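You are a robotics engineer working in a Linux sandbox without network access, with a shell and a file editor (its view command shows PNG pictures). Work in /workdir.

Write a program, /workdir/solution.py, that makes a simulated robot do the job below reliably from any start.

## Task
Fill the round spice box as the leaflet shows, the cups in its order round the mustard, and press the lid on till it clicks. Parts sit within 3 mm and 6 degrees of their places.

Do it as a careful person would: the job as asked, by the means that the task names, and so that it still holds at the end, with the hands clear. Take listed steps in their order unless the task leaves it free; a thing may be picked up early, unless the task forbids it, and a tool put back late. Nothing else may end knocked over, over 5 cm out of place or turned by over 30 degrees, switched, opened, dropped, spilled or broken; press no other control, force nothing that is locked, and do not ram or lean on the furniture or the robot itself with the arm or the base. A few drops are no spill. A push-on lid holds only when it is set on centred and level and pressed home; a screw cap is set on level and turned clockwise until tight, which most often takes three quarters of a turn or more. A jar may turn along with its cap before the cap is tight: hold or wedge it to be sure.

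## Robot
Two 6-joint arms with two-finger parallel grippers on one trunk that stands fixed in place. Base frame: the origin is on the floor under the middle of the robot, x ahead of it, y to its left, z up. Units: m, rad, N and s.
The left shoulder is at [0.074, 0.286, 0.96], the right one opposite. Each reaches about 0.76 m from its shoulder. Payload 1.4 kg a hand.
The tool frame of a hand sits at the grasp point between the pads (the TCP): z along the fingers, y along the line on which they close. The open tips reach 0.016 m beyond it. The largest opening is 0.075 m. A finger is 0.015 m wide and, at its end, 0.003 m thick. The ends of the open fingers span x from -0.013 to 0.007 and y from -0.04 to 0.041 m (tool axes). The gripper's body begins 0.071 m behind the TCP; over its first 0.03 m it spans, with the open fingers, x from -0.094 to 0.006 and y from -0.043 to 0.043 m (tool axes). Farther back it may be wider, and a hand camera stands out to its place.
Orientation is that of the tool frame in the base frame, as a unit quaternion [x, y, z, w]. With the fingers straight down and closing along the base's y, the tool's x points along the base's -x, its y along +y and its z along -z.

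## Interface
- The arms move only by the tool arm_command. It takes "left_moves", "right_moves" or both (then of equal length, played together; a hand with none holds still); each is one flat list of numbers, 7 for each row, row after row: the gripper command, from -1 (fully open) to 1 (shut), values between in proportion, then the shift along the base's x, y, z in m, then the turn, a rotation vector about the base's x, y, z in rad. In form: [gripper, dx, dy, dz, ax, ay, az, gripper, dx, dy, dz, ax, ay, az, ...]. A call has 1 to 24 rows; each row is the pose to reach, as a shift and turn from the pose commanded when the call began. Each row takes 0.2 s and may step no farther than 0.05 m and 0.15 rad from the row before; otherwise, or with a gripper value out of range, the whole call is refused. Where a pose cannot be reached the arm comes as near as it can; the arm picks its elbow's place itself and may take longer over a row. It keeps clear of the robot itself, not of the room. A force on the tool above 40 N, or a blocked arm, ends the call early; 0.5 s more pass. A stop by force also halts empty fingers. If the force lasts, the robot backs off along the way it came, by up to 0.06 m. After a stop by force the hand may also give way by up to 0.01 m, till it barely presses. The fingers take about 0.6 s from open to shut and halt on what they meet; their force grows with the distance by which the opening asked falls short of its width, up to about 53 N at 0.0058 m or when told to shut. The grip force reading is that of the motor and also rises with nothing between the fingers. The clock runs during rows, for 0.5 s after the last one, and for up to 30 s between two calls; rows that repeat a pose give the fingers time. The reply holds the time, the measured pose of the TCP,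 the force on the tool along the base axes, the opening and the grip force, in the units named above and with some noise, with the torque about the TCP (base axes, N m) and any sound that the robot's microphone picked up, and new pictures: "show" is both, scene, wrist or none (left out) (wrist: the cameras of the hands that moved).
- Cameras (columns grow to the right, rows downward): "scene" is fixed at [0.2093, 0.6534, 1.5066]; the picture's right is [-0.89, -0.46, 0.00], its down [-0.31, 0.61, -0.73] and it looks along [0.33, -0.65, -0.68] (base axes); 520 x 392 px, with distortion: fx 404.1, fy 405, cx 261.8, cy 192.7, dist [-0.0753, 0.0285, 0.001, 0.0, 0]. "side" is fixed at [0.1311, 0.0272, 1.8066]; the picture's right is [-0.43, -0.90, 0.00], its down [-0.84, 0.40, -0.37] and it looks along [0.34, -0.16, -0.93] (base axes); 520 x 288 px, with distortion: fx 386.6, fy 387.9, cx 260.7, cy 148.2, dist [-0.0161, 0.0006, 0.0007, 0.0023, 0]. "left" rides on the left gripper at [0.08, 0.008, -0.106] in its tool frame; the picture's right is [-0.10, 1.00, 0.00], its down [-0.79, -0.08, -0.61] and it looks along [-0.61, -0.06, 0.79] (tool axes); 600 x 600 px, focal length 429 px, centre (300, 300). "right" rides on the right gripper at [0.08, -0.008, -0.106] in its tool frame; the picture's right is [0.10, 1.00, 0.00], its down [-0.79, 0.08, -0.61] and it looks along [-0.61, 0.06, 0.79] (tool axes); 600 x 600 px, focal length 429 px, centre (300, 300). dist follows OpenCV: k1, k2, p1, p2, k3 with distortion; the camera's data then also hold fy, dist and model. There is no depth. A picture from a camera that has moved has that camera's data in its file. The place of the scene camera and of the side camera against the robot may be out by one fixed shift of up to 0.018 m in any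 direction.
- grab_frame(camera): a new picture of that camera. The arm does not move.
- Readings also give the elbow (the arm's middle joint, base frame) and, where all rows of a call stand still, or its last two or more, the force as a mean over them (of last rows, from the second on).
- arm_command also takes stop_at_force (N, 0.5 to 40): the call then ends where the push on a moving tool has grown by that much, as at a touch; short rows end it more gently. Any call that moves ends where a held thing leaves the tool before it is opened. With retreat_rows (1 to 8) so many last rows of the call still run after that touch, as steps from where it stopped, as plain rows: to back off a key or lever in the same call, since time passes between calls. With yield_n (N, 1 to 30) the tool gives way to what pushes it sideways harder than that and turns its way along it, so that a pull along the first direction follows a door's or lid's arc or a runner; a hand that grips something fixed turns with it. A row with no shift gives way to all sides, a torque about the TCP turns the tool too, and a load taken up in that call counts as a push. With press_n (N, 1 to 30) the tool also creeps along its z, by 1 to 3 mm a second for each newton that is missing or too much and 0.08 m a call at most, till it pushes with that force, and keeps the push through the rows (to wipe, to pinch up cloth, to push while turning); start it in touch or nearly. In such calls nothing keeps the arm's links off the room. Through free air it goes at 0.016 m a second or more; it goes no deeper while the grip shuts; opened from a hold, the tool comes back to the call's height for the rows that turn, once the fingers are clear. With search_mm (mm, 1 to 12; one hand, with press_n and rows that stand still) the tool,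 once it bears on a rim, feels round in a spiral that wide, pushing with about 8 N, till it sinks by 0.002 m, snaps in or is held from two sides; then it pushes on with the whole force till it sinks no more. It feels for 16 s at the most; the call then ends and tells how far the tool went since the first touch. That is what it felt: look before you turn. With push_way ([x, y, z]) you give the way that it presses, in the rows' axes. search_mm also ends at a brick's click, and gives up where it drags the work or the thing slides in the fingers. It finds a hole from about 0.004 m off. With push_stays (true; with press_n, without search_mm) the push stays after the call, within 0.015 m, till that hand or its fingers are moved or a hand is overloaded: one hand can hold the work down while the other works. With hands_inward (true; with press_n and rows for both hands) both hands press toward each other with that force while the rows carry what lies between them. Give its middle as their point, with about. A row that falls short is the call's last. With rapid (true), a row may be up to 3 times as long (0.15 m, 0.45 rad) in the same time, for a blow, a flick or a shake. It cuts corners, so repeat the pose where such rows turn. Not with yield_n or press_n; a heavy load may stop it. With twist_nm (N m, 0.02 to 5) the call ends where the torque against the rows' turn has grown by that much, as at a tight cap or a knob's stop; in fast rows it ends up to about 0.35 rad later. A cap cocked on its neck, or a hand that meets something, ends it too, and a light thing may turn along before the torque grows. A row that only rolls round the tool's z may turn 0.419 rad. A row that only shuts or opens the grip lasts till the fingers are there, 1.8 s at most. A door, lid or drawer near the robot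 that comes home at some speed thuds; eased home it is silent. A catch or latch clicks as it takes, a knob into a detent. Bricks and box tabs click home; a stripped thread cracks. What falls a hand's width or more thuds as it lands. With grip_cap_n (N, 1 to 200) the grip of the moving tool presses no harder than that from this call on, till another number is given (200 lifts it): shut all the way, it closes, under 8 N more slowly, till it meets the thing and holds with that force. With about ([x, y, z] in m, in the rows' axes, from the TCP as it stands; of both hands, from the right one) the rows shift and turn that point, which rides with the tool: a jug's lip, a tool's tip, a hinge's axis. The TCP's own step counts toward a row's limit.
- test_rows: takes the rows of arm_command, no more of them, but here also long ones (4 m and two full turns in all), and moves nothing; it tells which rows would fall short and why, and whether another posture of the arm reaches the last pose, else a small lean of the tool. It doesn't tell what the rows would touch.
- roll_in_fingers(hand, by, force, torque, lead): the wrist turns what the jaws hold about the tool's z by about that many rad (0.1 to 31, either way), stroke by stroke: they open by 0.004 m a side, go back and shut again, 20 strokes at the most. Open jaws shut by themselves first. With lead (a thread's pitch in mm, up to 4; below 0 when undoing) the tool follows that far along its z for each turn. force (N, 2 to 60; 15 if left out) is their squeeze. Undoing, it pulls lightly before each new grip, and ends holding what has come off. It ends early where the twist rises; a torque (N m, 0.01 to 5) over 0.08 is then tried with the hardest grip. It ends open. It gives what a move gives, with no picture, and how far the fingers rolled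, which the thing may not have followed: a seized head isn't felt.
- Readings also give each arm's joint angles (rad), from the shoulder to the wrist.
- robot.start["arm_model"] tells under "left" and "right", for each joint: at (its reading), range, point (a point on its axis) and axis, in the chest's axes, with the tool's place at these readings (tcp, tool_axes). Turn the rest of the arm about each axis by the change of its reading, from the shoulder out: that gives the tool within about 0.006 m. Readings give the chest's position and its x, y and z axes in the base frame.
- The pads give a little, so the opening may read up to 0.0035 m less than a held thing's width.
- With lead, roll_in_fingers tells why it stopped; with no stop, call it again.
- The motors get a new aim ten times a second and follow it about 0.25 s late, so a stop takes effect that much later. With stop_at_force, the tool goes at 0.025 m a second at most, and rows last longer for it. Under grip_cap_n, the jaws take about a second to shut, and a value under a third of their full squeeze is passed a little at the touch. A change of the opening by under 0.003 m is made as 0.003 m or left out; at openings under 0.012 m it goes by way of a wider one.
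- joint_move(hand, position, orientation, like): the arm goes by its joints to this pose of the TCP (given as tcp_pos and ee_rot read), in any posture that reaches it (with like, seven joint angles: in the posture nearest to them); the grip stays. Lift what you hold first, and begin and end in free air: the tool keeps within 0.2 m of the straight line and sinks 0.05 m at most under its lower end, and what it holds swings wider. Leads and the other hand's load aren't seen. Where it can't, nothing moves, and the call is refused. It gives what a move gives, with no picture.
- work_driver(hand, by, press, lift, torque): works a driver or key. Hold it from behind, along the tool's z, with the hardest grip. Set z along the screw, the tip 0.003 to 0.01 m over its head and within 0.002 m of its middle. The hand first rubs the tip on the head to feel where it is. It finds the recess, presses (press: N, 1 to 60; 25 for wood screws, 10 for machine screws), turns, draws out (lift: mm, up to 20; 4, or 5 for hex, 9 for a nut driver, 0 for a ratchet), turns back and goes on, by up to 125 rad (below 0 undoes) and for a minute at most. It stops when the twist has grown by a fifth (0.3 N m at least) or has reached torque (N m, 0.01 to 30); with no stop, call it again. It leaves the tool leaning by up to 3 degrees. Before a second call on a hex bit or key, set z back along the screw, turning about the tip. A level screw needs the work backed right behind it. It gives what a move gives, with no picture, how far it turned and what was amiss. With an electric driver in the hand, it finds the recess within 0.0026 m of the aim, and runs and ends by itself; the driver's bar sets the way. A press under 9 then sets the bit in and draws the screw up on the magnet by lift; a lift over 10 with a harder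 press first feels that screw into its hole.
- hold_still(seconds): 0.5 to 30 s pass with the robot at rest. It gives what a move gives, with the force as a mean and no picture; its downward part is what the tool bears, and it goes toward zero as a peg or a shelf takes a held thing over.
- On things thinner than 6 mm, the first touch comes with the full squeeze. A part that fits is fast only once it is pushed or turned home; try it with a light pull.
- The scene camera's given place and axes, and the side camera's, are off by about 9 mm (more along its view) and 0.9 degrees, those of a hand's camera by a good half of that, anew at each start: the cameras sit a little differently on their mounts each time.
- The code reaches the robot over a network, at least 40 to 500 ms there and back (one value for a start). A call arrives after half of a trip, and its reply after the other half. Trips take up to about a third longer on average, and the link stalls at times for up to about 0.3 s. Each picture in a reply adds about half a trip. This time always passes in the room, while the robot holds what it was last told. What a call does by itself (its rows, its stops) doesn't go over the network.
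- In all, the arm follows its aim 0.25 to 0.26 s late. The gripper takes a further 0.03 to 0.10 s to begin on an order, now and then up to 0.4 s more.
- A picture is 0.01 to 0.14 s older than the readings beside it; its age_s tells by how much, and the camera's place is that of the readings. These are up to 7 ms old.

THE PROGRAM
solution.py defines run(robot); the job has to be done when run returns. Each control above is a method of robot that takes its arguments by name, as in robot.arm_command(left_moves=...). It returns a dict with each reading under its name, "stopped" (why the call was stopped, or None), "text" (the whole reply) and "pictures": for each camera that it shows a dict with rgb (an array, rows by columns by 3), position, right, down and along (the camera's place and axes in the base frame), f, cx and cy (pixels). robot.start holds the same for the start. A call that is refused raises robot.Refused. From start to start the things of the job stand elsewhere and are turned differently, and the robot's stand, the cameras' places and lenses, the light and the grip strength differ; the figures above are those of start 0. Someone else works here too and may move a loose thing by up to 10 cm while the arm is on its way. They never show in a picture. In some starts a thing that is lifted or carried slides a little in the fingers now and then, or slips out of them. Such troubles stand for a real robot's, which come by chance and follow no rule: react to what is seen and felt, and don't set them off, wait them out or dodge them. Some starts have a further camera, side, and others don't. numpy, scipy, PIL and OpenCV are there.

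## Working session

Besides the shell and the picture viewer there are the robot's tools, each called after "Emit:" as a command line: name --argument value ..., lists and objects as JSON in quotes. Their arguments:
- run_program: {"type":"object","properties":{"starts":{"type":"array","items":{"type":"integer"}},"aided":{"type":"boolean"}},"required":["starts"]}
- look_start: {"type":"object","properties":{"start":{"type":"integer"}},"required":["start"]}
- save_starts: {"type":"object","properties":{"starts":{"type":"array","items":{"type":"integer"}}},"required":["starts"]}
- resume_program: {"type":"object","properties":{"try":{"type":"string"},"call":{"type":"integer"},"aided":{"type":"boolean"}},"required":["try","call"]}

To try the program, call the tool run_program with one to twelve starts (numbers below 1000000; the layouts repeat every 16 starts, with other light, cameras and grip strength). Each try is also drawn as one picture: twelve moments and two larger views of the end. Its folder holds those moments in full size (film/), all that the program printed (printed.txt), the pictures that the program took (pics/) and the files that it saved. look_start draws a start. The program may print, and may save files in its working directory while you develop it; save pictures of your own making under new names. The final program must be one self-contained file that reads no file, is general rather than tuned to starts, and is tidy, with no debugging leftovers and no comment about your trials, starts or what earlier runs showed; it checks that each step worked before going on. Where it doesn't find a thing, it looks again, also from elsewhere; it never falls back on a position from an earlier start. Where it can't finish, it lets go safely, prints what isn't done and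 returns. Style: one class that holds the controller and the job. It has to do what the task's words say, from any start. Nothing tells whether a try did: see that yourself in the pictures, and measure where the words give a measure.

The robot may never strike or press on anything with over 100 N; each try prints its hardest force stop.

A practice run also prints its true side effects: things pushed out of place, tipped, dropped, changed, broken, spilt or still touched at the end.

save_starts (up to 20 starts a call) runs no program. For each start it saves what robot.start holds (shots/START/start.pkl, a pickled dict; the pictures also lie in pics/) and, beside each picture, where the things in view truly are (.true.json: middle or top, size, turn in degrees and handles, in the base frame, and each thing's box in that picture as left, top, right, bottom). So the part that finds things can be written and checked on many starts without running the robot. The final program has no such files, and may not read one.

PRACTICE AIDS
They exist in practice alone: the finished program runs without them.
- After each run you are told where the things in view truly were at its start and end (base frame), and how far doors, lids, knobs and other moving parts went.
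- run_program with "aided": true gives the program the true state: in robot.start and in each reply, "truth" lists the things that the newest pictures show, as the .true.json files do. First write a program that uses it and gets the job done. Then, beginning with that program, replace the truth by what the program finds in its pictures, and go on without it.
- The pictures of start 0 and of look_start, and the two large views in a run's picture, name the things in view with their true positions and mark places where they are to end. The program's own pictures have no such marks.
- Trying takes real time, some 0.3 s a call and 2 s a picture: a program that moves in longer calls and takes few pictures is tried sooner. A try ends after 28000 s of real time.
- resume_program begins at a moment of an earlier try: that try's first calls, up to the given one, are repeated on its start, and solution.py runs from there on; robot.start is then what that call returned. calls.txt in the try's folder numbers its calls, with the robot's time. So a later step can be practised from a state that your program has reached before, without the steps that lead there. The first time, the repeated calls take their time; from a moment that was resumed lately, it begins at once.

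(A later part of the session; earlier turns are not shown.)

```bash
cd /workdir && cat src/b1_vis.py src/b2_shapes.py
```

```text
def make_view(picture, pose):
    """A picture made ready for measuring; "tone" holds brightness, two colour differences and warmth."""
    rgb = cv2.GaussianBlur(np.asarray(picture["rgb"], np.float32), (0, 0), 0.8)
    tone = rgb @ np.array([[1 / 3, 1, -0.5], [1 / 3, -1, -0.5], [1 / 3, 0, 1]], np.float32)
    shares = (rgb + 10) / cv2.blur(rgb + 10, (81, 81))
    tone = np.dstack([tone, shares[..., 0] - shares[..., 2]])
    tone[..., 1:] = cv2.GaussianBlur(tone[..., 1:], (0, 0), 0.8)
    return SimpleNamespace(picture=picture, rgb=rgb, tone=tone, pose=pose, focal=picture["f"],
                           centre=np.array([picture["cx"], picture["cy"]]) - 0.5,
                           clear=np.pad(np.ones(np.subtract(rgb.shape[:2], 8), np.uint8), 4))


def project(view, points):
    local = apply(inv(view.pose), points)
    return local[..., :2] / np.maximum(local[..., 2:], 0.005) * view.focal + view.centre


def lookup(image, pixels):
    """The image's values at the nearest pixels."""
    spots = np.clip(np.rint(pixels), 0, np.subtract(image.shape[1::-1], 1)).astype(int)
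    return image[spots[..., 1], spots[..., 0]]


def sample(image, pixels):
    """The image's values, interpolated, at a table of pixels."""
    return cv2.remap(image, pixels.astype(np.float32), None, cv2.INTER_LINEAR)


def without(view, points, convex=True):
    """The view with the part that these points enclose marked as hidden."""
    corners = np.rint(project(view, points)).astype(np.int32)
    corners = cv2.convexHull(corners) if convex else corners
    clear = cv2.polylines(cv2.fillPoly(view.clear.copy(), [corners], 0), [corners], True, 0, 7)
    return SimpleNamespace(**{**vars(view), "clear": clear})


# An outline is a table with a row for each of its points: place, direction of the edge, and
# contrast: how the left of the edge, seen from above, differs from its right.
DARKER, EITHER, BRIGHTER, WARMER = range(-1, 3)


def circle(radius, height=0.0, contrast=EITHER):
    count = round(460 * np.sqrt(radius))
    angles = np.arange(count) * 2 * np.pi / count
    return np.c_[radius * toward(angles) + height * Z, toward(angles + np.pi / 2), np.full(count, contrast)]


def lines(corners, spacing=0.002, contrast=EITHER):
    corners = np.array(corners)
    spans = np.diff(corners, axis=0)
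    counts = np.ceil(norm(spans, axis=1) / spacing).astype(int)
    line = np.repeat(np.arange(len(spans)), counts)
    shares = np.concatenate([np.arange(0.5, count) / count for count in counts])
    return np.c_[corners[line] + spans[line] * shares[:, None], unit(spans[line]), np.full(len(line), contrast)]


def moved(outline, pose):
    return np.c_[apply(pose, outline[:, :3]), outline[:, 3:6] @ pose[:3, :3].T, outline[:, 6]]


def rounded(outline, eye, radius):
    """The contour, on the eye's right, of a rod of this radius along the outline (below 0: on its left)."""
    return np.c_[outline[:, :3] + radius * unit(np.cross(outline[:, 3:6], eye - outline[:, :3])), outline[:, 3:]]


def facing(outline, eye, least=0.15):
    """The part of a circle round an upright wall that is turned toward the eye."""
    return outline[np.sum(unit(outline[:, :2]) * unit(eye[:2] - outline[:, :2]), 1) > least]


def contour(points, eye, contrast):
    """The contour of the convex body round these points."""
    rays = (points - eye) @ np.linalg.svd(eye[None])[2].T
    corners = points[cv2.convexHull(np.float32(rays[:, 1:] / rays[:, :1]), returnPoints=False).ravel()]
    sense = 1 if np.cross(corners, np.roll(corners, -1, 0)).sum(0) @ eye > 0 else -1
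    return lines(np.r_[corners, corners[:1]][::sense], contrast=contrast)


def trace(view, shape, pose):
    """A shape's outline as this view sees it: points, their pixels, the edges' normals and contrasts."""
    outline = moved(shape(apply(inv(pose), origin(view.pose))), pose)
    points = outline[:, :3]
    pixels = project(view, points)
    along = unit(project(view, points + 1e-4 * outline[:, 3:6]) - pixels)
    return points, pixels, np.c_[along[:, 1], -along[:, 0]], outline[:, 6]


def relative(change, brightness):
    """A change of tone, made independent of the light."""
    return change / np.where([True, True, True, False], brightness + 30, np.float32(1.5))


def edge_strength(change, contrast):
    signed = np.where(contrast == WARMER, change[..., 3], change[..., 0] * contrast)
    return np.where(contrast == EITHER, norm(change[..., :3], axis=-1), np.maximum(signed, 0))


def grid(reach, step, heights=(0.0,)):
    """Level shifts within this reach, at each of the heights."""
    line = np.arange(-round(reach / step), round(reach / step) + 1) * step
    shifts = np.stack(np.meshgrid(line, line, heights), -1).reshape(-1, 3)
    return shifts[norm(shifts[:, :2], axis=1) <= reach + step / 2]


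def around(view, pose, reach, depth):
    """Level shifts within a reach, each also moved along the line of sight by up to this depth."""
    shifts = grid(reach, 0.001, np.arange(-round(depth / 0.002), round(depth / 0.002) + 1) * 0.002)
    ray = origin(pose) - origin(view.pose)
    return shifts + shifts[:, 2:] * (ray / ray[2] - Z)


def match(view, shape, pose, shifts):
    """How well the shape's outline lies on edges of the picture, for each shift of the pose."""
    if not hasattr(view, "slopes"):
        tone = cv2.GaussianBlur(view.tone, (0, 0), 0.9)
        brightness = cv2.blur(tone[..., 0], (15, 15))[..., None]
        view.slopes = [relative(cv2.Sobel(tone, -1, k, 1 - k, scale=1 / 8), brightness) for k in (1, 0)]
    traced = trace(view, shape, pose)
    points, _, normals, contrast = (table[::1 + len(table) * len(shifts) // 3000000] for table in traced)
    pixels = project(view, points + shifts[:, None])
    change = lookup(view.slopes[0], pixels) * normals[:, :1] + lookup(view.slopes[1], pixels) * normals[:, 1:]
    strength, seen = edge_strength(change, contrast), lookup(view.clear, pixels)
    counts = seen.sum(1)
    return np.sum(seen * strength / (strength + 0.03), 1) / np.maximum(counts, 0.8 * counts.max() + 1)


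def nearest_edges(view, pixels, normals, contrast, reach):
    """How far along its normal each pixel lies from an edge, and how distinct that edge is (0 to 1)."""
    steps = np.arange(-reach - 1, reach + 1.1, 0.5)
    profile = sample(view.tone, pixels[:, None] + normals[:, None] * steps[:, None])
    change = relative(profile[:, 2:] - profile[:, :-2], profile[..., :1].mean(1, keepdims=True))
    strength = edge_strength(change, contrast[:, None])
    before, here, after, steps = strength[:, :-2], strength[:, 1:-1], strength[:, 2:], steps[2:-2]
    distinct = here ** 2 / (here ** 2 + 0.015 ** 2) * (here >= before) * (here > after)
    best = np.arange(len(pixels)), np.argmax(distinct * np.sqrt(here) * np.exp(-(steps / reach) ** 2), 1)
    fine = 0.25 * (after - before)[best] / np.maximum((2 * here - before - after)[best], 1e-9)
    return steps[best[1]] + np.clip(fine, -0.25, 0.25), distinct[best] * lookup(view.clear, pixels)


def refine(view, shape, pose, guess, doubt):
    """Draw a shape from a pose onto the nearest edges, bound to a guess that is in doubt by so much.

    Gives the pose, the share of the outline that is in view, and the share of that which lies on edges.
    """
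    trust = np.diag(1 / np.square(doubt))
    for reach in (4, 3, 2, 2):
        points, pixels, normals, contrast = trace(view, shape, pose)
        gaps, distinct = nearest_edges(view, pixels, normals, contrast, reach)
        pull = np.stack([np.sum((project(view, points + 1e-5 * axis) - pixels) * normals, 1) / 1e-5
                         for axis in (X, Y, Z)], 1)
        slopes = np.c_[pull, np.cross(points - origin(pose), pull)]
        change, astray = np.zeros(6), difference(pose, guess)
        for scale in (reach, reach / 2, reach / 3):
            weighted = slopes.T * 0.5 * distinct / (1 + ((gaps - slopes @ change) / scale) ** 2)
            change = np.linalg.solve(weighted @ slopes + trust, weighted @ gaps - trust @ astray)
        pose = nudged(pose, change)
    seen = lookup(view.clear, pixels)
    support = np.sum(distinct * (abs(gaps - slopes @ change) < 1.3)) / max(seen.sum(), 1)
    return SimpleNamespace(pose=pose, seen=seen.mean(), support=support)


def fit(view, shape, guess, doubt):
    """The best fit of a shape within twice the doubt of the guess."""
    shifts = around(view, guess, max(2 * doubt[0], 0.007), 2 * doubt[2])
    shifts = shifts[np.argsort(-match(view, shape, guess, shifts))]
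    starts = shifts[np.sort(np.unique(shifts[:, 2].round(4), return_index=True)[1])[:4]]
    fits = [refine(view, shape, shift(start) @ guess, guess, doubt) for start in (np.zeros(3), *starts)]
    return max(fits, key=lambda found: found.support - 0.03 * norm(origin(found.pose - guess) / doubt[:3]))


def finger_corners(opening, side, corners=FINGER_OUTLINE):
    return (corners + Y * opening / 2) * (1, side, 1)


def fingers_shape(opening):
    return lambda eye: np.vstack([lines(finger_corners(opening, side)) for side in (1, -1)])


def cup_shape(eye):
    """A cup's rim: bright on the near side, while the far side may mirror something dark."""
    rim = np.vstack([circle(CUP_RADIUS, 0, BRIGHTER), circle(CUP_INSIDE, 0, DARKER)])
    rim[rim[:, :3] @ eye < 0, 6] = EITHER
    return rim


def whole_cup_shape(eye):
    sides = bearing(eye) + np.array([1, -1]) * np.arccos(min(CUP_BODY / norm(eye[:2]), 1))
    return np.vstack([cup_shape(eye), facing(circle(CUP_BODY, -0.0335), eye, 0.35),
                      *(lines([side - 0.005 * Z, side - 0.033 * Z]) for side in CUP_BODY * toward(sides))])


def box_wall(eye):
    return np.vstack([facing(circle(0.0835, -0.0135), eye, -0.05), facing(circle(0.0785, -0.0135), eye),
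                      facing(circle(0.0785, -0.0455), eye)])


def at_rim(points, eye):
    """Where the lines of sight to these points cross the plane of the rim."""
    return points - (eye - points) * points[:, 2:] / (eye[2] - points[:, 2:])


def box_shape(eye, cups=()):
    """The open box, with as much of the cups at these poses as shows over its rim."""
    inside = np.vstack([moved(cup_shape(eye), pose) for pose in cups] + [np.zeros((0, 7))])
    return np.vstack([box_wall(eye), circle(BOX_INSIDE, 0, DARKER), circle(BOX_RADIUS, -0.0002),
                      inside[norm(at_rim(inside[:, :3], eye), axis=1) < BOX_INSIDE - 0.001]])


def plate_shape(eye):
    slot = lines([(SLOT_RADIUS + 0.0115 * x, 0.0385 * y, -0.0022) for x, y in SQUARE], 0.003)
    ribs = np.vstack([moved(slot, turn(Z * angle * DEG)) for angle in SLOTS.values()])
    return np.vstack([circle(PLATE_RADIUS), circle(0.0718), circle(0.008, 0.013),
                      rounded(ribs, eye, 0.0012), rounded(ribs, eye, -0.0012)])


def lid_shape(eye):
    return np.vstack([circle(0.083, 0.0322), facing(circle(0.0798, 0.036), eye, -0.3),
                      facing(circle(LID_RADIUS, 0.0005), eye), circle(0.0128, 0.0553),
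                      facing(circle(0.0128, 0.046), eye), facing(circle(0.0103, 0.0584), eye)])


def stick_shape(eye):
    end = apply(turn(Y * np.pi / 2), circle(0.0067, 0.0328)[:, :3])
    return contour(np.r_[end, end * (-1, 1, 1)], eye, WARMER)


def spoon_shape(eye, contrast=EITHER):
    corners = np.array(list(product((-0.0324, 0.0155), (-0.0029, 0.0029), (-0.0026, 0.0026))))
    rounding = 0.0015 * toward(np.arange(12) * 30 * DEG)[:, :2] @ np.linalg.svd(eye[None])[2][1:]
    handle = contour((corners[:, None] + rounding).reshape(-1, 3), eye, contrast)
    bowl = np.vstack([circle(0.0091, 0.0047), circle(0.0075, 0.0047)[::2]])
    return np.vstack([handle[handle[:, 0] < 0.013], moved(bowl, shift(0.025 * X))])


def posts(outline, radius):
    return np.c_[outline[:, :3], np.full(len(outline), radius)]


def kind_of(shape, **figures):
    """What the job has to know about a kind of part, in the part's own axes.

    Finding it: shape (whole, from near by), doubt, colour and period (the turn after which it looks the same),
    support (the least that a true fit has). Its bulk: posts (x, y, top, radius) down to bottom.
    Holding it: hold (the height of the fingers' ends), width, force, openings (the last one to let go) and play (its
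    doubt in the fingers); headings, offsets and tilts of the hand on it, leans while taking it, and spins that
    leave it the same.
    Setting it down: heights over its place at which it is lined up, and the margin within which it is left.
    """
    usual = dict(whole=shape, doubt=LOOSE, colour=None, period=1, support=0.6, slants=(), play=HELD, margin=0.002,
                 headings=(0,), offsets=(0,), tilts=range(5, 36, 5), leans=(0,), spins=(0,))
    return SimpleNamespace(shape=shape, **{**usual, **figures})


BOX = kind_of(box_shape, posts=posts(circle(0.079), 0.003), bottom=-BOX_HEIGHT)
CUP = kind_of(cup_shape, whole=whole_cup_shape, support=0.53, slants=[np.zeros(3)],
              posts=np.array([(0, 0, 0, CUP_RADIUS)]), bottom=-CUP_HEIGHT,
              hold=-0.012, width=0.048, force=20, openings=(0.07, 0.06, 0.0507),
              offsets=(-0.0025, 0, 0.0025), tilts=range(5, 46, 5), spins=np.arange(0, 360, 7.5),
              heights=(0.051, 0.026, 0.0025), margin=0.0014)
FALLEN_CUP = kind_of(whole_cup_shape, doubt=LEANING, support=0.72, posts=CUP.posts,
                     slants=[np.zeros(3), *(25 * DEG * toward(np.arange(0, 360, 45) * DEG))])
PLATE = kind_of(plate_shape, colour=BRASS, period=120, support=0.63, bottom=-0.0085,
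                posts=np.r_[posts(circle(0.0755), 0.004), [(0, 0, PLATE_FLOOR, 0.075), (0, 0, 0.013, 0.01)]],
                hold=0.0005, width=0.02, force=35, openings=(0.034,), headings=range(0, 360, 10),
                heights=(0.018, 0.009, 0.002))
SPOON = kind_of(spoon_shape, whole=lambda eye: spoon_shape(eye, WARMER), colour=BRASS, period=360, support=0.8,
                posts=np.r_[posts(lines([(-0.032, 0, 0.004), (0.02, 0, 0.004)]), 0.0045), [(0.025, 0, 0.0045, 0.009)]],
                bottom=-0.004, hold=-0.002, width=0.009, force=12, openings=(0.021, 0.0135), play=LEVEL,
                headings=(0, 180), offsets=(-0.006,), tilts=range(-25, 36, 5), leans=range(-40, 41, 5),
                heights=(0.02, 0.008, 0.001))
STICK = kind_of(stick_shape, doubt=LYING, colour=CINNAMON, period=180, support=0.74,
                posts=posts(lines([(-0.03, 0, 0.007), (0.03, 0, 0.007)]), 0.007), bottom=-0.0065,
                hold=-0.003, width=0.013, force=12, openings=(0.03, 0.024, 0.0175), play=SLIDING,
                tilts=range(-25, 36, 5), leans=range(-40, 41, 5), spins=(0, 180), heights=(0.02, 0.008, 0.001))
LID = kind_of(lid_shape, support=0.77, posts=np.array([(0, 0, 0.037, LID_RADIUS), (0, 0, 0.058, 0.013)]), bottom=0.0,
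              hold=0.0425, width=0.026, force=45, openings=(0.05, 0.04), spins=range(0, 360, 10),
              heights=(0.036, 0.019, 0.009))
KINDS = {"box": BOX, **dict.fromkeys(CUPS, CUP), "plate": PLATE, "spoon": SPOON,
         **dict.fromkeys(STICKS, STICK), "lid": LID}

# Each part's place: spoon and sticks in the plate's axes, all else in those of the box.
SLOTS = {"spoon": 0, STICKS[0]: 120, STICKS[1]: 240}
PLACES = {"mustard": shift(-0.008 * Z),
          **{name: shift(RING_RADIUS * toward(-60 * DEG * (k + 1)) - 0.008 * Z) for k, name in enumerate(RING)},
          "plate": shift(0.0025 * Z),
          **{name: turn(Z * angle * DEG) @ shift((SLOT_RADIUS, 0, PLATE_FLOOR - KINDS[name].bottom))
             @ turn(Z * 90 * DEG) for name, angle in SLOTS.items()},
          "lid": shift(-0.0135 * Z)}


def carrier(name):
    return "plate" if name in SLOTS else "box"


def facing_like(kind, pose, angle):
    """Of the poses in which a part looks the same as in this one, that whose x is nearest to a bearing."""
    wanted = angle - bearing(pose[:3, 0])
    return pose @ turn(Z * (wanted - wrapped(wanted, kind.period * DEG)))


def view_middle(view, height):
    """The point at this height that the free part of the picture shows in its middle."""
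    eye, ray = origin(view.pose), view.pose[:3, :3] @ SIGHT
    return eye + ray * (height - eye[2]) / ray[2]


def spot_shape(view, kind, height):
    """Guesses at the poses of things of this kind at this height."""
    middle = view_middle(view, height)
    spots = middle + grid(0.26, 0.0014 if kind.colour else 0.002)
    spots = spots[np.all(abs(project(view, spots) - view.centre) < view.centre, 1)]
    if kind.colour:
        pixels = project(view, spots)
        colours = -np.diff(np.log(lookup(cv2.blur(view.rgb, (5, 5)), pixels) + 5) - view.steel)
        spots = spots[np.argsort(norm(colours - kind.colour, axis=1) - lookup(view.clear, pixels))[:1200]]
    turns = [turn(Z * angle * DEG) for angle in range(0, kind.period, 4)]
    scores = np.array([match(view, kind.shape, placed(turned, middle), spots - middle) for turned in turns])
    guesses = []
    for _ in range(6):
        turned, spot = np.unravel_index(scores.argmax(), scores.shape)
        guesses.append(placed(turns[turned], spots[spot]))
        scores[:, norm(spots - spots[spot], axis=1) < 0.012] = 0
    return guesses


def spot_cups(view, height, slant):
    """Guesses at the poses of cups: bright rings at this slant and near this height, the plainest first."""
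    eye = origin(view.pose)
    line = np.arange(-300, 301) * 0.001
    plane = view_middle(view, height) + apply(turn(slant), np.stack(np.meshgrid(line, line, 0), -1)[:, :, 0])
    pixels = project(view, plane)
    bright = np.log(sample(view.tone, pixels)[..., 0] + 20)
    ridge = np.tanh((bright - cv2.GaussianBlur(bright, (0, 0), 3)) / 0.05) * lookup(view.clear, pixels)
    scales = np.exp(np.linspace(-0.24, 0.24, 13))
    distance = np.hypot(*np.mgrid[-32:33, -32:33])
    rings = [np.exp(-(distance - 500 * (CUP_RADIUS + CUP_INSIDE) * scale) ** 2) for scale in scales]
    scores = np.array([cv2.filter2D(ridge, -1, ring / ring.sum()) for ring in rings])
    best = scores.max(0)
    spots = np.argwhere((best > 0.5) & (best == cv2.dilate(best, np.ones((41, 41)))))
    return [shift(eye + (plane[row, column] - eye) / scales[scores[:, row, column].argmax()]) @ turn(slant)
            for row, column in sorted(spots, key=lambda spot: -best[tuple(spot)])]


def colour_at(view, points):
    """The logarithm of the typical colour at these points."""
    pixels = project(view, points)
    pixels = pixels[lookup(view.clear, pixels) >= lookup(view.clear, pixels).max()]
    return np.log(np.median(lookup(view.rgb, pixels), 0) + 5)


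def has_colour(view, kind, pose):
    """Whether the thing at this pose has, on top of its middle, the colour of this kind."""
    colour = -np.diff(colour_at(view, apply(pose, grid(0.002, 0.001, kind.posts[:, 2].max()))) - view.steel)
    return kind.colour in (None, min((BRASS, CINNAMON), key=lambda known: norm(colour - known)))


def rim_colour(view, pose):
    return colour_at(view, apply(pose, circle(0.022)[:, :3]))


def spice_in(view, pose):
    """The name of the spice in the cup at this pose."""
    spice = grid(0.016, 0.002, (-CUP_HEIGHT / 2,))
    spice = spice[np.argsort(norm(at_rim(spice, apply(inv(pose), origin(view.pose))), axis=1))[:50]]
    red, green, blue = colour_at(view, apply(pose, spice)) - rim_colour(view, pose)
    return min(CUPS, key=lambda name: norm(np.subtract((red, red - green, green - blue), COLOURS[name]) * (0.2, 2, 1)))


def posts_at(kind, pose):
    return np.c_[apply(pose, kind.posts[:, :3]), kind.posts[:, 3]]


def bulk(kind, pose):
    """Points that enclose a part."""
    tops = (kind.posts[:, None, :3] + kind.posts[:, None, 3:] * toward(np.arange(24) * 15 * DEG)).reshape(-1, 3)
    return apply(pose, np.r_[tops, tops * (1, 1, 0) + kind.bottom * Z])


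def overlap(kind, first, second):
    """Whether two things of a kind would stand in each other's way at these poses."""
    one, other = posts_at(kind, first), posts_at(kind, second)
    return np.any(norm(one[:, None, :2] - other[:, :2], axis=-1) < other[:, 3])


def spot(view, kind, height, expected=()):
    """The poses of all things of a kind that the view shows near this height, the plainest first.

    Where a thing is expected, less of its outline has to be plain.
    """
    guesses = [levelled(pose) for pose in expected] + ([] if kind.slants else spot_shape(view, kind, height))
    guesses += [pose for slant in kind.slants for pose in spot_cups(view, height, slant)]
    fits = [fit(view, kind.shape, guess, kind.doubt) for guess in guesses]
    poses = []
    for found in sorted(fits, key=lambda found: -found.support):
        needed = kind.support - 0.11 * any(norm(origin(found.pose - pose)) < 0.008 for pose in expected)
        plain = found.support > needed and found.seen > 0.75 and has_colour(view, kind, found.pose)
        resting = kind.slants or abs(found.pose[2, 3] - height) < 0.016
        if plain and resting and not any(overlap(kind, found.pose, pose) for pose in poses):
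            poses.append(found.pose)
    return poses
```

```bash
cd /workdir && cat src/b3_cal.py src/b4_plan.py; sed -n 1,260p src/c_job.py
```

```text
def solve_calibration(arm, sightings):
    """Set the arm's joint errors and camera mount so that all sightings of a cup agree, at one height.

    A sighting is a cup's name, the joint angles as read, and the cup's place in the camera's axes.
    Gives the height of the cups' rims, and the typical disagreement that is left.
    """
    cups = np.array([CUPS.index(name) for name, _, _ in sightings])
    postures, posture_of = np.unique([joints for _, joints, _ in sightings], axis=0, return_inverse=True)
    local = np.array([point for _, _, point in sightings])
    mount, arm.middle = arm.mount, postures.mean(0)
    doubt = np.r_[0.001, [2 * DEG] * 5, 0.01, 0.015, 0.015, 0.04, 0.015, 0.005, [0.7 * DEG] * 3]

    def places(figures):
        arm.offsets, arm.gains, arm.mount = figures[:6], figures[6:12], turn(figures[12:15]) @ mount
        cameras = np.array([true_tool(arm, joints) @ arm.mount for joints in postures])[posture_of.ravel()]
        rays = np.einsum("nij,nj->ni", cameras[:, :3, :3], local)
        return cameras[:, :3, 3] + rays, unit(rays)

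    def errors(figures):
        points, rays = places(figures)
        apart = points - np.c_[figures[16:].reshape(-1, 2)[cups], np.full(len(cups), figures[15])]
        return np.c_[np.cross(apart, rays), np.sum(apart * rays, 1) / 5]

    first = places(np.zeros(15))[0]
    spots = [np.median(first[cups == cup, :2], 0) if cup in cups else (0, 0) for cup in range(len(CUPS))]
    figures = np.r_[np.zeros(15), np.median(first[:, 2]), np.ravel(spots)]
    for scale in (8, 2):
        figures = least_squares(lambda trial: np.r_[errors(trial).ravel() / 0.0005, trial[:15] / doubt],
                                figures, loss="cauchy", f_scale=scale, x_scale=0.01, max_nfev=60).x
    return figures[15], np.median(norm(errors(figures), axis=1))


def solve_mount(arm, views):
    """Set the camera's place on the hand from where these views show the wide open fingers."""
    views = [make_view(view.picture, arm.mount) for view in views]
    shape = fingers_shape(WIDE_OPEN)
    shifts = grid(0.024, 0.001, np.arange(-7, 8) * 0.003) @ arm.mount[:3, :3].T
    guess = shift(shifts[sum(match(view, shape, np.eye(4), shifts) for view in views[::2]).argmax()])
    astray = [origin(refine(view, shape, guess, guess, [0.003] * 3 + [0.0001] * 3).pose) for view in views]
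    arm.mount = shift(-np.median(astray, 0)) @ arm.mount


def hand_points(opening):
    """Points on the fingers, the camera and the gripper's body, in tool axes."""
    z = np.array([0.016, 0.0138, 0.01, 0.006, 0.001, -0.006, -0.016, -0.035])[:, None, None]
    x = 0.0065 - np.linspace(0, 1, 4)[:, None] * np.where(z > 0.015, 0.002, 0.0115 + 0.766 * (0.0138 - z))
    y = opening / 2 + np.arange(2) * (0.0028 + 0.207 * (0.016 - z))
    finger = np.stack(np.broadcast_arrays(x, y, z), -1).reshape(-1, 3)
    half = np.r_[finger, [(0.1, 0.025, -0.085), (-0.094, 0.05, -0.06)]]
    return np.r_[half, half * (1, -1, 1)]


def clearance(points, obstacles):
    """How near the points come to a table of posts."""
    apart = points[:, None] - obstacles[:, :3]
    return np.maximum(np.hypot(apart[..., 0], apart[..., 1]) - obstacles[:, 3], apart[..., 2]).min()


def best_stance(arm, kind, pose, grasp, obstacles, leans, openings):
    """The best way to have the hand round a part at this pose: its merit, the part's spin, lean and opening."""
    floor = (*origin(pose) + kind.bottom * Z, 1.0)
    obstacles = np.r_[obstacles[norm(obstacles[:, :2] - pose[:2, 3], axis=1) < obstacles[:, 3] + 0.07], [floor]]
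    hands = [(opening, hand_points(opening)) for opening in openings]
    stances = []
    for spin, lean in product(kind.spins, leans):
        tool = pose @ turn(Z * spin * DEG) @ turn(X * lean * DEG) @ grasp
        stretch = max(0.006 - leeway(arm, shift(0.045 * Z) @ tool), 0)
        strain = stretch + 0.0002 * readings_for(arm, tool)[5] ** 2 + 0.00002 * abs(lean)
        for opening, points in hands:
            room = min(clearance(apply(tool, points), obstacles), 0.003) if strain < 0.02 else -1
            stances.append((room + 0.1 * opening - strain, turn(Z * spin * DEG), turn(X * lean * DEG), opening))
    return max(stances, key=lambda stance: stance[0])


def plan_transfer(arm, kind, source, place, obstacles):
    """How to hold a part so that the arm reaches, and the fingers have room, at its source and its place."""
    plans, release = [], shift(kind.heights[-1] * Z) @ place
    for heading, offset, tilt in product(kind.headings, kind.offsets, kind.tilts):
        hand = hand_down(heading * DEG, tilt * DEG) @ shift(-PAD)
        grasp = shift((offset, 0, kind.hold - apply(hand, FINGER_OUTLINE)[:, 2].min())) @ hand
        taking, spin, lean, opening = best_stance(arm, kind, source, grasp, obstacles, kind.leans, kind.openings)
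        setting, last_spin, _, _ = best_stance(arm, kind, release, grasp, obstacles, (0,), kind.openings[-1:])
        merit = taking + setting - 0.001 * np.tan((tilt + 37) * DEG) - 0.1 * abs(offset)
        take, held = spin @ lean @ grasp, inv(last_spin @ grasp)
        plans.append(SimpleNamespace(merit=merit, opening=opening, take=take, held=held))
    return max(plans, key=lambda plan: plan.merit)


class SpiceBoxJob:
    """Steers both arms through the job. The left one brings plate and lid, the right one all else."""

    def __init__(self, robot):
        self.robot, self.reading = robot, robot.start
        self.left, self.right = read_arm(robot.start, "left"), read_arm(robot.start, "right")
        self.table = WORKTOP
        self.poses = {}  # where each thing was last seen
        self.packed = {}  # the parts in the box, each in the axes of what carries it
        self.tries = dict.fromkeys(PLACES, 0)

    # Moving

    def joints(self, arm):
        return joints_for(arm, read_tool(self.reading, arm.hand))[0]

    def tool(self, arm):
        return true_tool(arm, self.joints(arm))

    def opening(self, arm):
        return self.reading[arm.hand + "_opening"]

    def lag(self, arm):
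        """How far friction holds each joint behind its command."""
        return np.clip(joints_for(arm, arm.command)[0] - arm.sag - self.joints(arm), -JOINT_LAG, JOINT_LAG)

    def send(self, arm, poses, **options):
        """Command these poses, a row for each; tells whether the rows ran to their end."""
        rows = [[1 - 2 * arm.opening / WIDE_OPEN, *difference(pose, arm.command)] for pose in poses]
        self.reading = self.robot.arm_command(**{arm.hand + "_moves": np.ravel(rows).tolist()}, **options)
        reached = read_tool(self.reading, arm.hand)
        cut_short = self.reading["stopped"] or "out of reach" in self.reading["text"]
        arrived = not cut_short and norm(origin(reached - poses[-1])) < 0.04
        arm.command = poses[-1] if arrived else reached
        return arrived

    def move(self, arm, *goals, pace, rest=1):
        """Go straight from pose to pose, leading each joint by as much as weight and friction hold it back."""
        lag, poses = self.lag(arm), []
        last = joints_for(arm, arm.command)[0] - arm.sag - lag
        for goal in goals:
            for aim in path(arm, last, pulled_in(arm, goal), pace):
                lag, last = np.clip(lag + 3 * (aim - last), -JOINT_LAG, JOINT_LAG), aim
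                poses.append(tool_at(arm, aim + lag + arm.sag))
        poses, arm.leading = poses + poses[-1:] * rest, True
        arrived = all(self.send(arm, poses[first:first + 24]) for first in range(0, len(poses), 24))
        if arrived:
            arm.sag = np.clip(arm.sag + np.clip(0.4 * (last - self.joints(arm)), -0.003, 0.003), -0.03, 0.03)
        return arrived

    def set_fingers(self, arm, opening, force=20):
        """Open or shut the fingers, with the joints eased so that the hand stays where it is."""
        if arm.leading:
            self.send(arm, [tool_at(arm, joints_for(arm, arm.command)[0] - self.lag(arm))])
        arm.opening, arm.leading = opening, False
        self.send(arm, [arm.command] * 4, grip_cap_n=force)

    def press(self, arm, force, **options):
        """Push straight down with this force; tells whether something was heard to click home."""
        if self.send(arm, [arm.command] * 15, press_n=force, push_way=[0, 0, -1], **options):
            arm.command = tool_at(arm, self.joints(arm) + arm.sag)
        return any(sound in str(self.reading.get("heard")) for sound in ("snap", "click"))

    def obstacles(self, but=None):
        return np.vstack([posts_at(KINDS[name], pose) for name, pose in self.poses.items() if name != but]
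                         + [(0, 0, self.table, 2)])

    def lifted(self, arm, pose):
        """The pose, raised till the hand and its load are above all that stands on the table."""
        top = max(self.obstacles(arm.load and arm.load.name)[:, 2].max(), self.table + BOX_HEIGHT)
        if arm.load:
            lowest = bulk(KINDS[arm.load.name], pose @ arm.load.held)[:, 2].min() - 0.015
        else:
            lowest = apply(pose, hand_points(arm.opening))[:, 2].min() - 0.028
        return shift(max(top - lowest, 0) * Z) @ pose

    def rise(self, arm):
        above = self.lifted(arm, self.tool(arm))
        return above[2, 3] < self.tool(arm)[2, 3] + 0.004 or self.move(arm, above, pace=0.012)

    def travel(self, arm, goal):
        """Go up, and across to the goal or to a safe height over it, and let the arm come to rest."""
        if self.rise(arm):
            self.move(arm, self.lifted(arm, goal), pace=0.025 if arm.load else 0.035, rest=4)

    def park(self, arm):
        self.travel(arm, placed(hand_down(0, 0), arm.points[0] * (1, 1, 0) + (0.3, 0, self.table + 0.2)))

    # Looking

    def view(self, arm):
        """A new picture from this hand's camera, with its own fingers marked as hiding the scene."""
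        picture = self.robot.grab_frame(camera=arm.hand)["pictures"][arm.hand]
        view = make_view(picture, self.tool(arm) @ arm.mount)
        view.joints, view.steel = self.joints(arm), arm.steel
        view.clear[round(view.centre[1] + 0.33 * view.focal):] = 0
        for side in (1, -1):
            corners = finger_corners(self.opening(arm), side, np.r_[FINGER_OUTLINE, FINGER_ROOT])
            view = without(view, apply(self.tool(arm), corners), convex=False)
        return view

    def look_at(self, arm, point, heading, tilt, lean, distance):
        """Look at a point from these angles (in degrees), tilting further where reach is short."""
        heading = bearing(point - arm.points[0]) + heading * DEG
        hands = [hand_down(heading, angle * DEG, lean * DEG) for angle in range(tilt, max(tilt, 25) + 1)]
        poses = [placed(hand, point - apply(hand @ arm.mount, distance * SIGHT)) for hand in hands]
        self.rise(arm)
        arm.opening = WIDE_OPEN
        self.travel(arm, first_in_reach(arm, poses, 0))
        return self.view(arm)

    def lookouts(self, arm, name):
        """Where and how to look for a thing: at its last place from three sides, then all over the table."""
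        for angles in (NEAR, (40, 0, 0, 0.3), (-40, 0, 0, 0.3)):
            if name in self.poses:
                yield origin(self.poses[name]), angles
        inward = -np.sign(arm.points[0, 1])
        for reach, swing in product((0.49, 0.6, 0.36), (0, 25, 50, -25)):
            point = arm.points[0] * (1, 1, 0) + reach * toward(inward * swing * DEG) + (self.table + 0.02) * Z
            yield point, (0, 0, 0, 0.34)

    def place_of(self, name):
        return self.poses[carrier(name)] @ PLACES[name]

    def notice(self, view, name):
        """Note where the view shows things of this one's kind; gives the names of those seen."""
        kind = KINDS[name]
        names = [other for other in KINDS if KINDS[other] is kind]
        expected = [self.poses[other] for other in names if other in self.poses]
        if kind in (BOX, CUP):
            poses = spot(view, kind, self.table + TRAY_FLOOR - kind.bottom, expected)
        else:
            box = self.poses["box"]
            poses = spot(without(view, bulk(BOX, box)), kind, self.table + TRAY_FLOOR - kind.bottom, expected)
            if self.tries[names[0]]:
                poses += [pose for pose in spot(view, kind, self.place_of(name)[2, 3], expected)
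                          if norm(origin(pose - box)) < BOX_RADIUS]
        seen = {}
        for pose in poses:
            free = [other for other in ([spice_in(view, pose)] if kind is CUP else names) if other not in seen]
            if free:
                seen[min(free, key=lambda other: norm(origin(self.poses[other] - pose))
                         if other in self.poses else 0.03)] = pose
        for other, pose in seen.items():
            before = bearing(self.poses[other][:3, 0] if other in self.poses else -X)
            self.poses[other] = facing_like(kind, pose, before)
        return list(seen)

    def sees(self, view, name):
        """Note where the view shows this thing, if it does; a cup that has been handled may lean on something."""
        seen = name in self.notice(view, name)
        if name not in CUPS or not self.tries[name]:
            return seen
        if not seen or fit(view, CUP.whole, self.poses[name], LEVEL).support < 0.55:
            for pose in spot(view, FALLEN_CUP, self.table + BOX_HEIGHT):
                if spice_in(view, pose) == name and 0.025 < pose[2, 3] - self.table < 0.09:
                    self.poses[name] = pose
                    return True
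        return seen

    def find(self, arm, name):
        """Look for a thing till it is seen from near by; gives that view."""
        for point, angles in self.lookouts(arm, name):
            view = self.look_at(arm, point, *angles)
            if not self.sees(view, name):
                continue
            if angles == NEAR and norm(origin(self.poses[name]) - point) < 0.03:
                return view
            view = self.look_at(arm, origin(self.poses[name]), angles[0], *NEAR[1:])
            if self.sees(view, name):
                return view
        raise RuntimeError(f"the {name} cannot be found")

    def find_box(self):
        """Look at the box from near by, going by what covers it if anything does; gives the view."""
        box = self.poses["box"]
        for cover in ("lid", "plate"):
            if cover in self.poses and norm(origin(self.poses[cover] - box)) < BOX_RADIUS:
                view = self.find(self.right, cover)
                self.poses["box"] = facing_like(BOX, self.poses[cover] @ inv(PLACES[cover]), bearing(box[:3, 0]))
                if not self.track(view, "box", box_wall, SLIDING):
                    self.poses["box"] = box
                return view
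        return self.find(self.right, "box")

    def calibrate(self, arm):
        """Measure an arm's errors by looking at the cups from many sides; gives the height of their rims."""
        arm.mount, rims = placed(arm.mount, CAMERAS[arm.hand]), self.table + TRAY_FLOOR + CUP_HEIGHT
        for point, angles in self.lookouts(arm, "mustard"):
            cups = spot(self.look_at(arm, point, *angles), CUP, rims)
            if len(cups) < 4:
                continue
            middle = np.mean([origin(cup) for cup in cups], 0)
            views = [self.look_at(arm, middle, *angles) for angles in SURVEY]
            cups = [(view, cup) for view in views for cup in spot(view, CUP, middle[2])]
            if len(cups) < 2 * len(views):
                continue
            solve_mount(arm, views)
            arm.steel = np.median([rim_colour(view, cup) for view, cup in cups], 0)
            height, error = solve_calibration(
                arm, [(spice_in(view, cup), view.joints, origin(inv(view.pose) @ cup)) for view, cup in cups])
            if error < 0.0015:
                return height
        raise RuntimeError(f"the {arm.hand} arm cannot be calibrated on the cups")

    def carrier_shape(self, name):
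        """The outline of what a part is set on."""
        if name == "lid":
            plate = self.packed["plate"]
            return lambda eye: np.r_[box_wall(eye), moved(plate_shape(apply(inv(plate), eye)), plate)]
        if name in SLOTS:
            return plate_shape
        return lambda eye: box_shape(eye, [self.packed[cup] for cup in CUPS if cup in self.packed])

    def track(self, view, name, shape, doubt=LEVEL):
        """Refine the pose of a thing that is about where it was; tells whether it is there."""
        found = fit(view, shape, self.poses[name], doubt)
        there = found.support > 0.45 and found.seen > 0.05
        if there:
            self.poses[name] = found.pose
        return there

    def settle(self, view, name):
        """Refine the pose of a part that rests near its place, where its height is known; tells whether it is there."""
        pose, place = self.poses[name], self.place_of(name)
        ray = origin(pose - view.pose)
        point = origin(pose) + ray * (place - pose)[2, 3] / ray[2]
        self.poses[name] = placed(place @ levelled(inv(place) @ pose), point)
        return self.track(view, name, KINDS[name].shape, SLIDING)

    # Handling

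    def holds(self, arm):
        """Whether the load is still in the fingers; if not, it is taken to lie under the hand."""
        if arm.load and self.opening(arm) < KINDS[arm.load.name].width - 0.005:
            source = arm.load.source
            self.poses[arm.load.name] = shift(origin(self.tool(arm) @ arm.load.held - source) * (1, 1, 0)) @ source
            arm.load = None
        return arm.load is not None

    def steer(self, arm, goal, heights, measure, tolerances):
        """Come down on a goal, lining up at each of these heights over it; measure() gives the goal anew.

        The hand always arrives from above, so that friction holds it back in the same way each time.
        """
        stage = misses = 0
        for _ in range(6 * len(heights)):
            hop = [shift((heights[stage] + 0.007) * Z) @ goal] if misses or not stage else []
            self.move(arm, *hop, shift(heights[stage] * Z) @ goal, pace=0.006)
            seen = measure()
            if seen is None:
                return False
            goal = shift(np.clip(0.5 * origin(goal - seen), -0.0007, 0.0007)) @ seen
            error = origin(seen - self.tool(arm)) + heights[stage] * Z
            level = 0.0015 if stage == len(heights) - 1 else 0.0045
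            if norm(error[:2]) < tolerances[stage] + 0.00025 * misses and abs(error[2]) < level + 0.0005 * misses:
                stage, misses = stage + 1, 0
            elif misses == 4:
```

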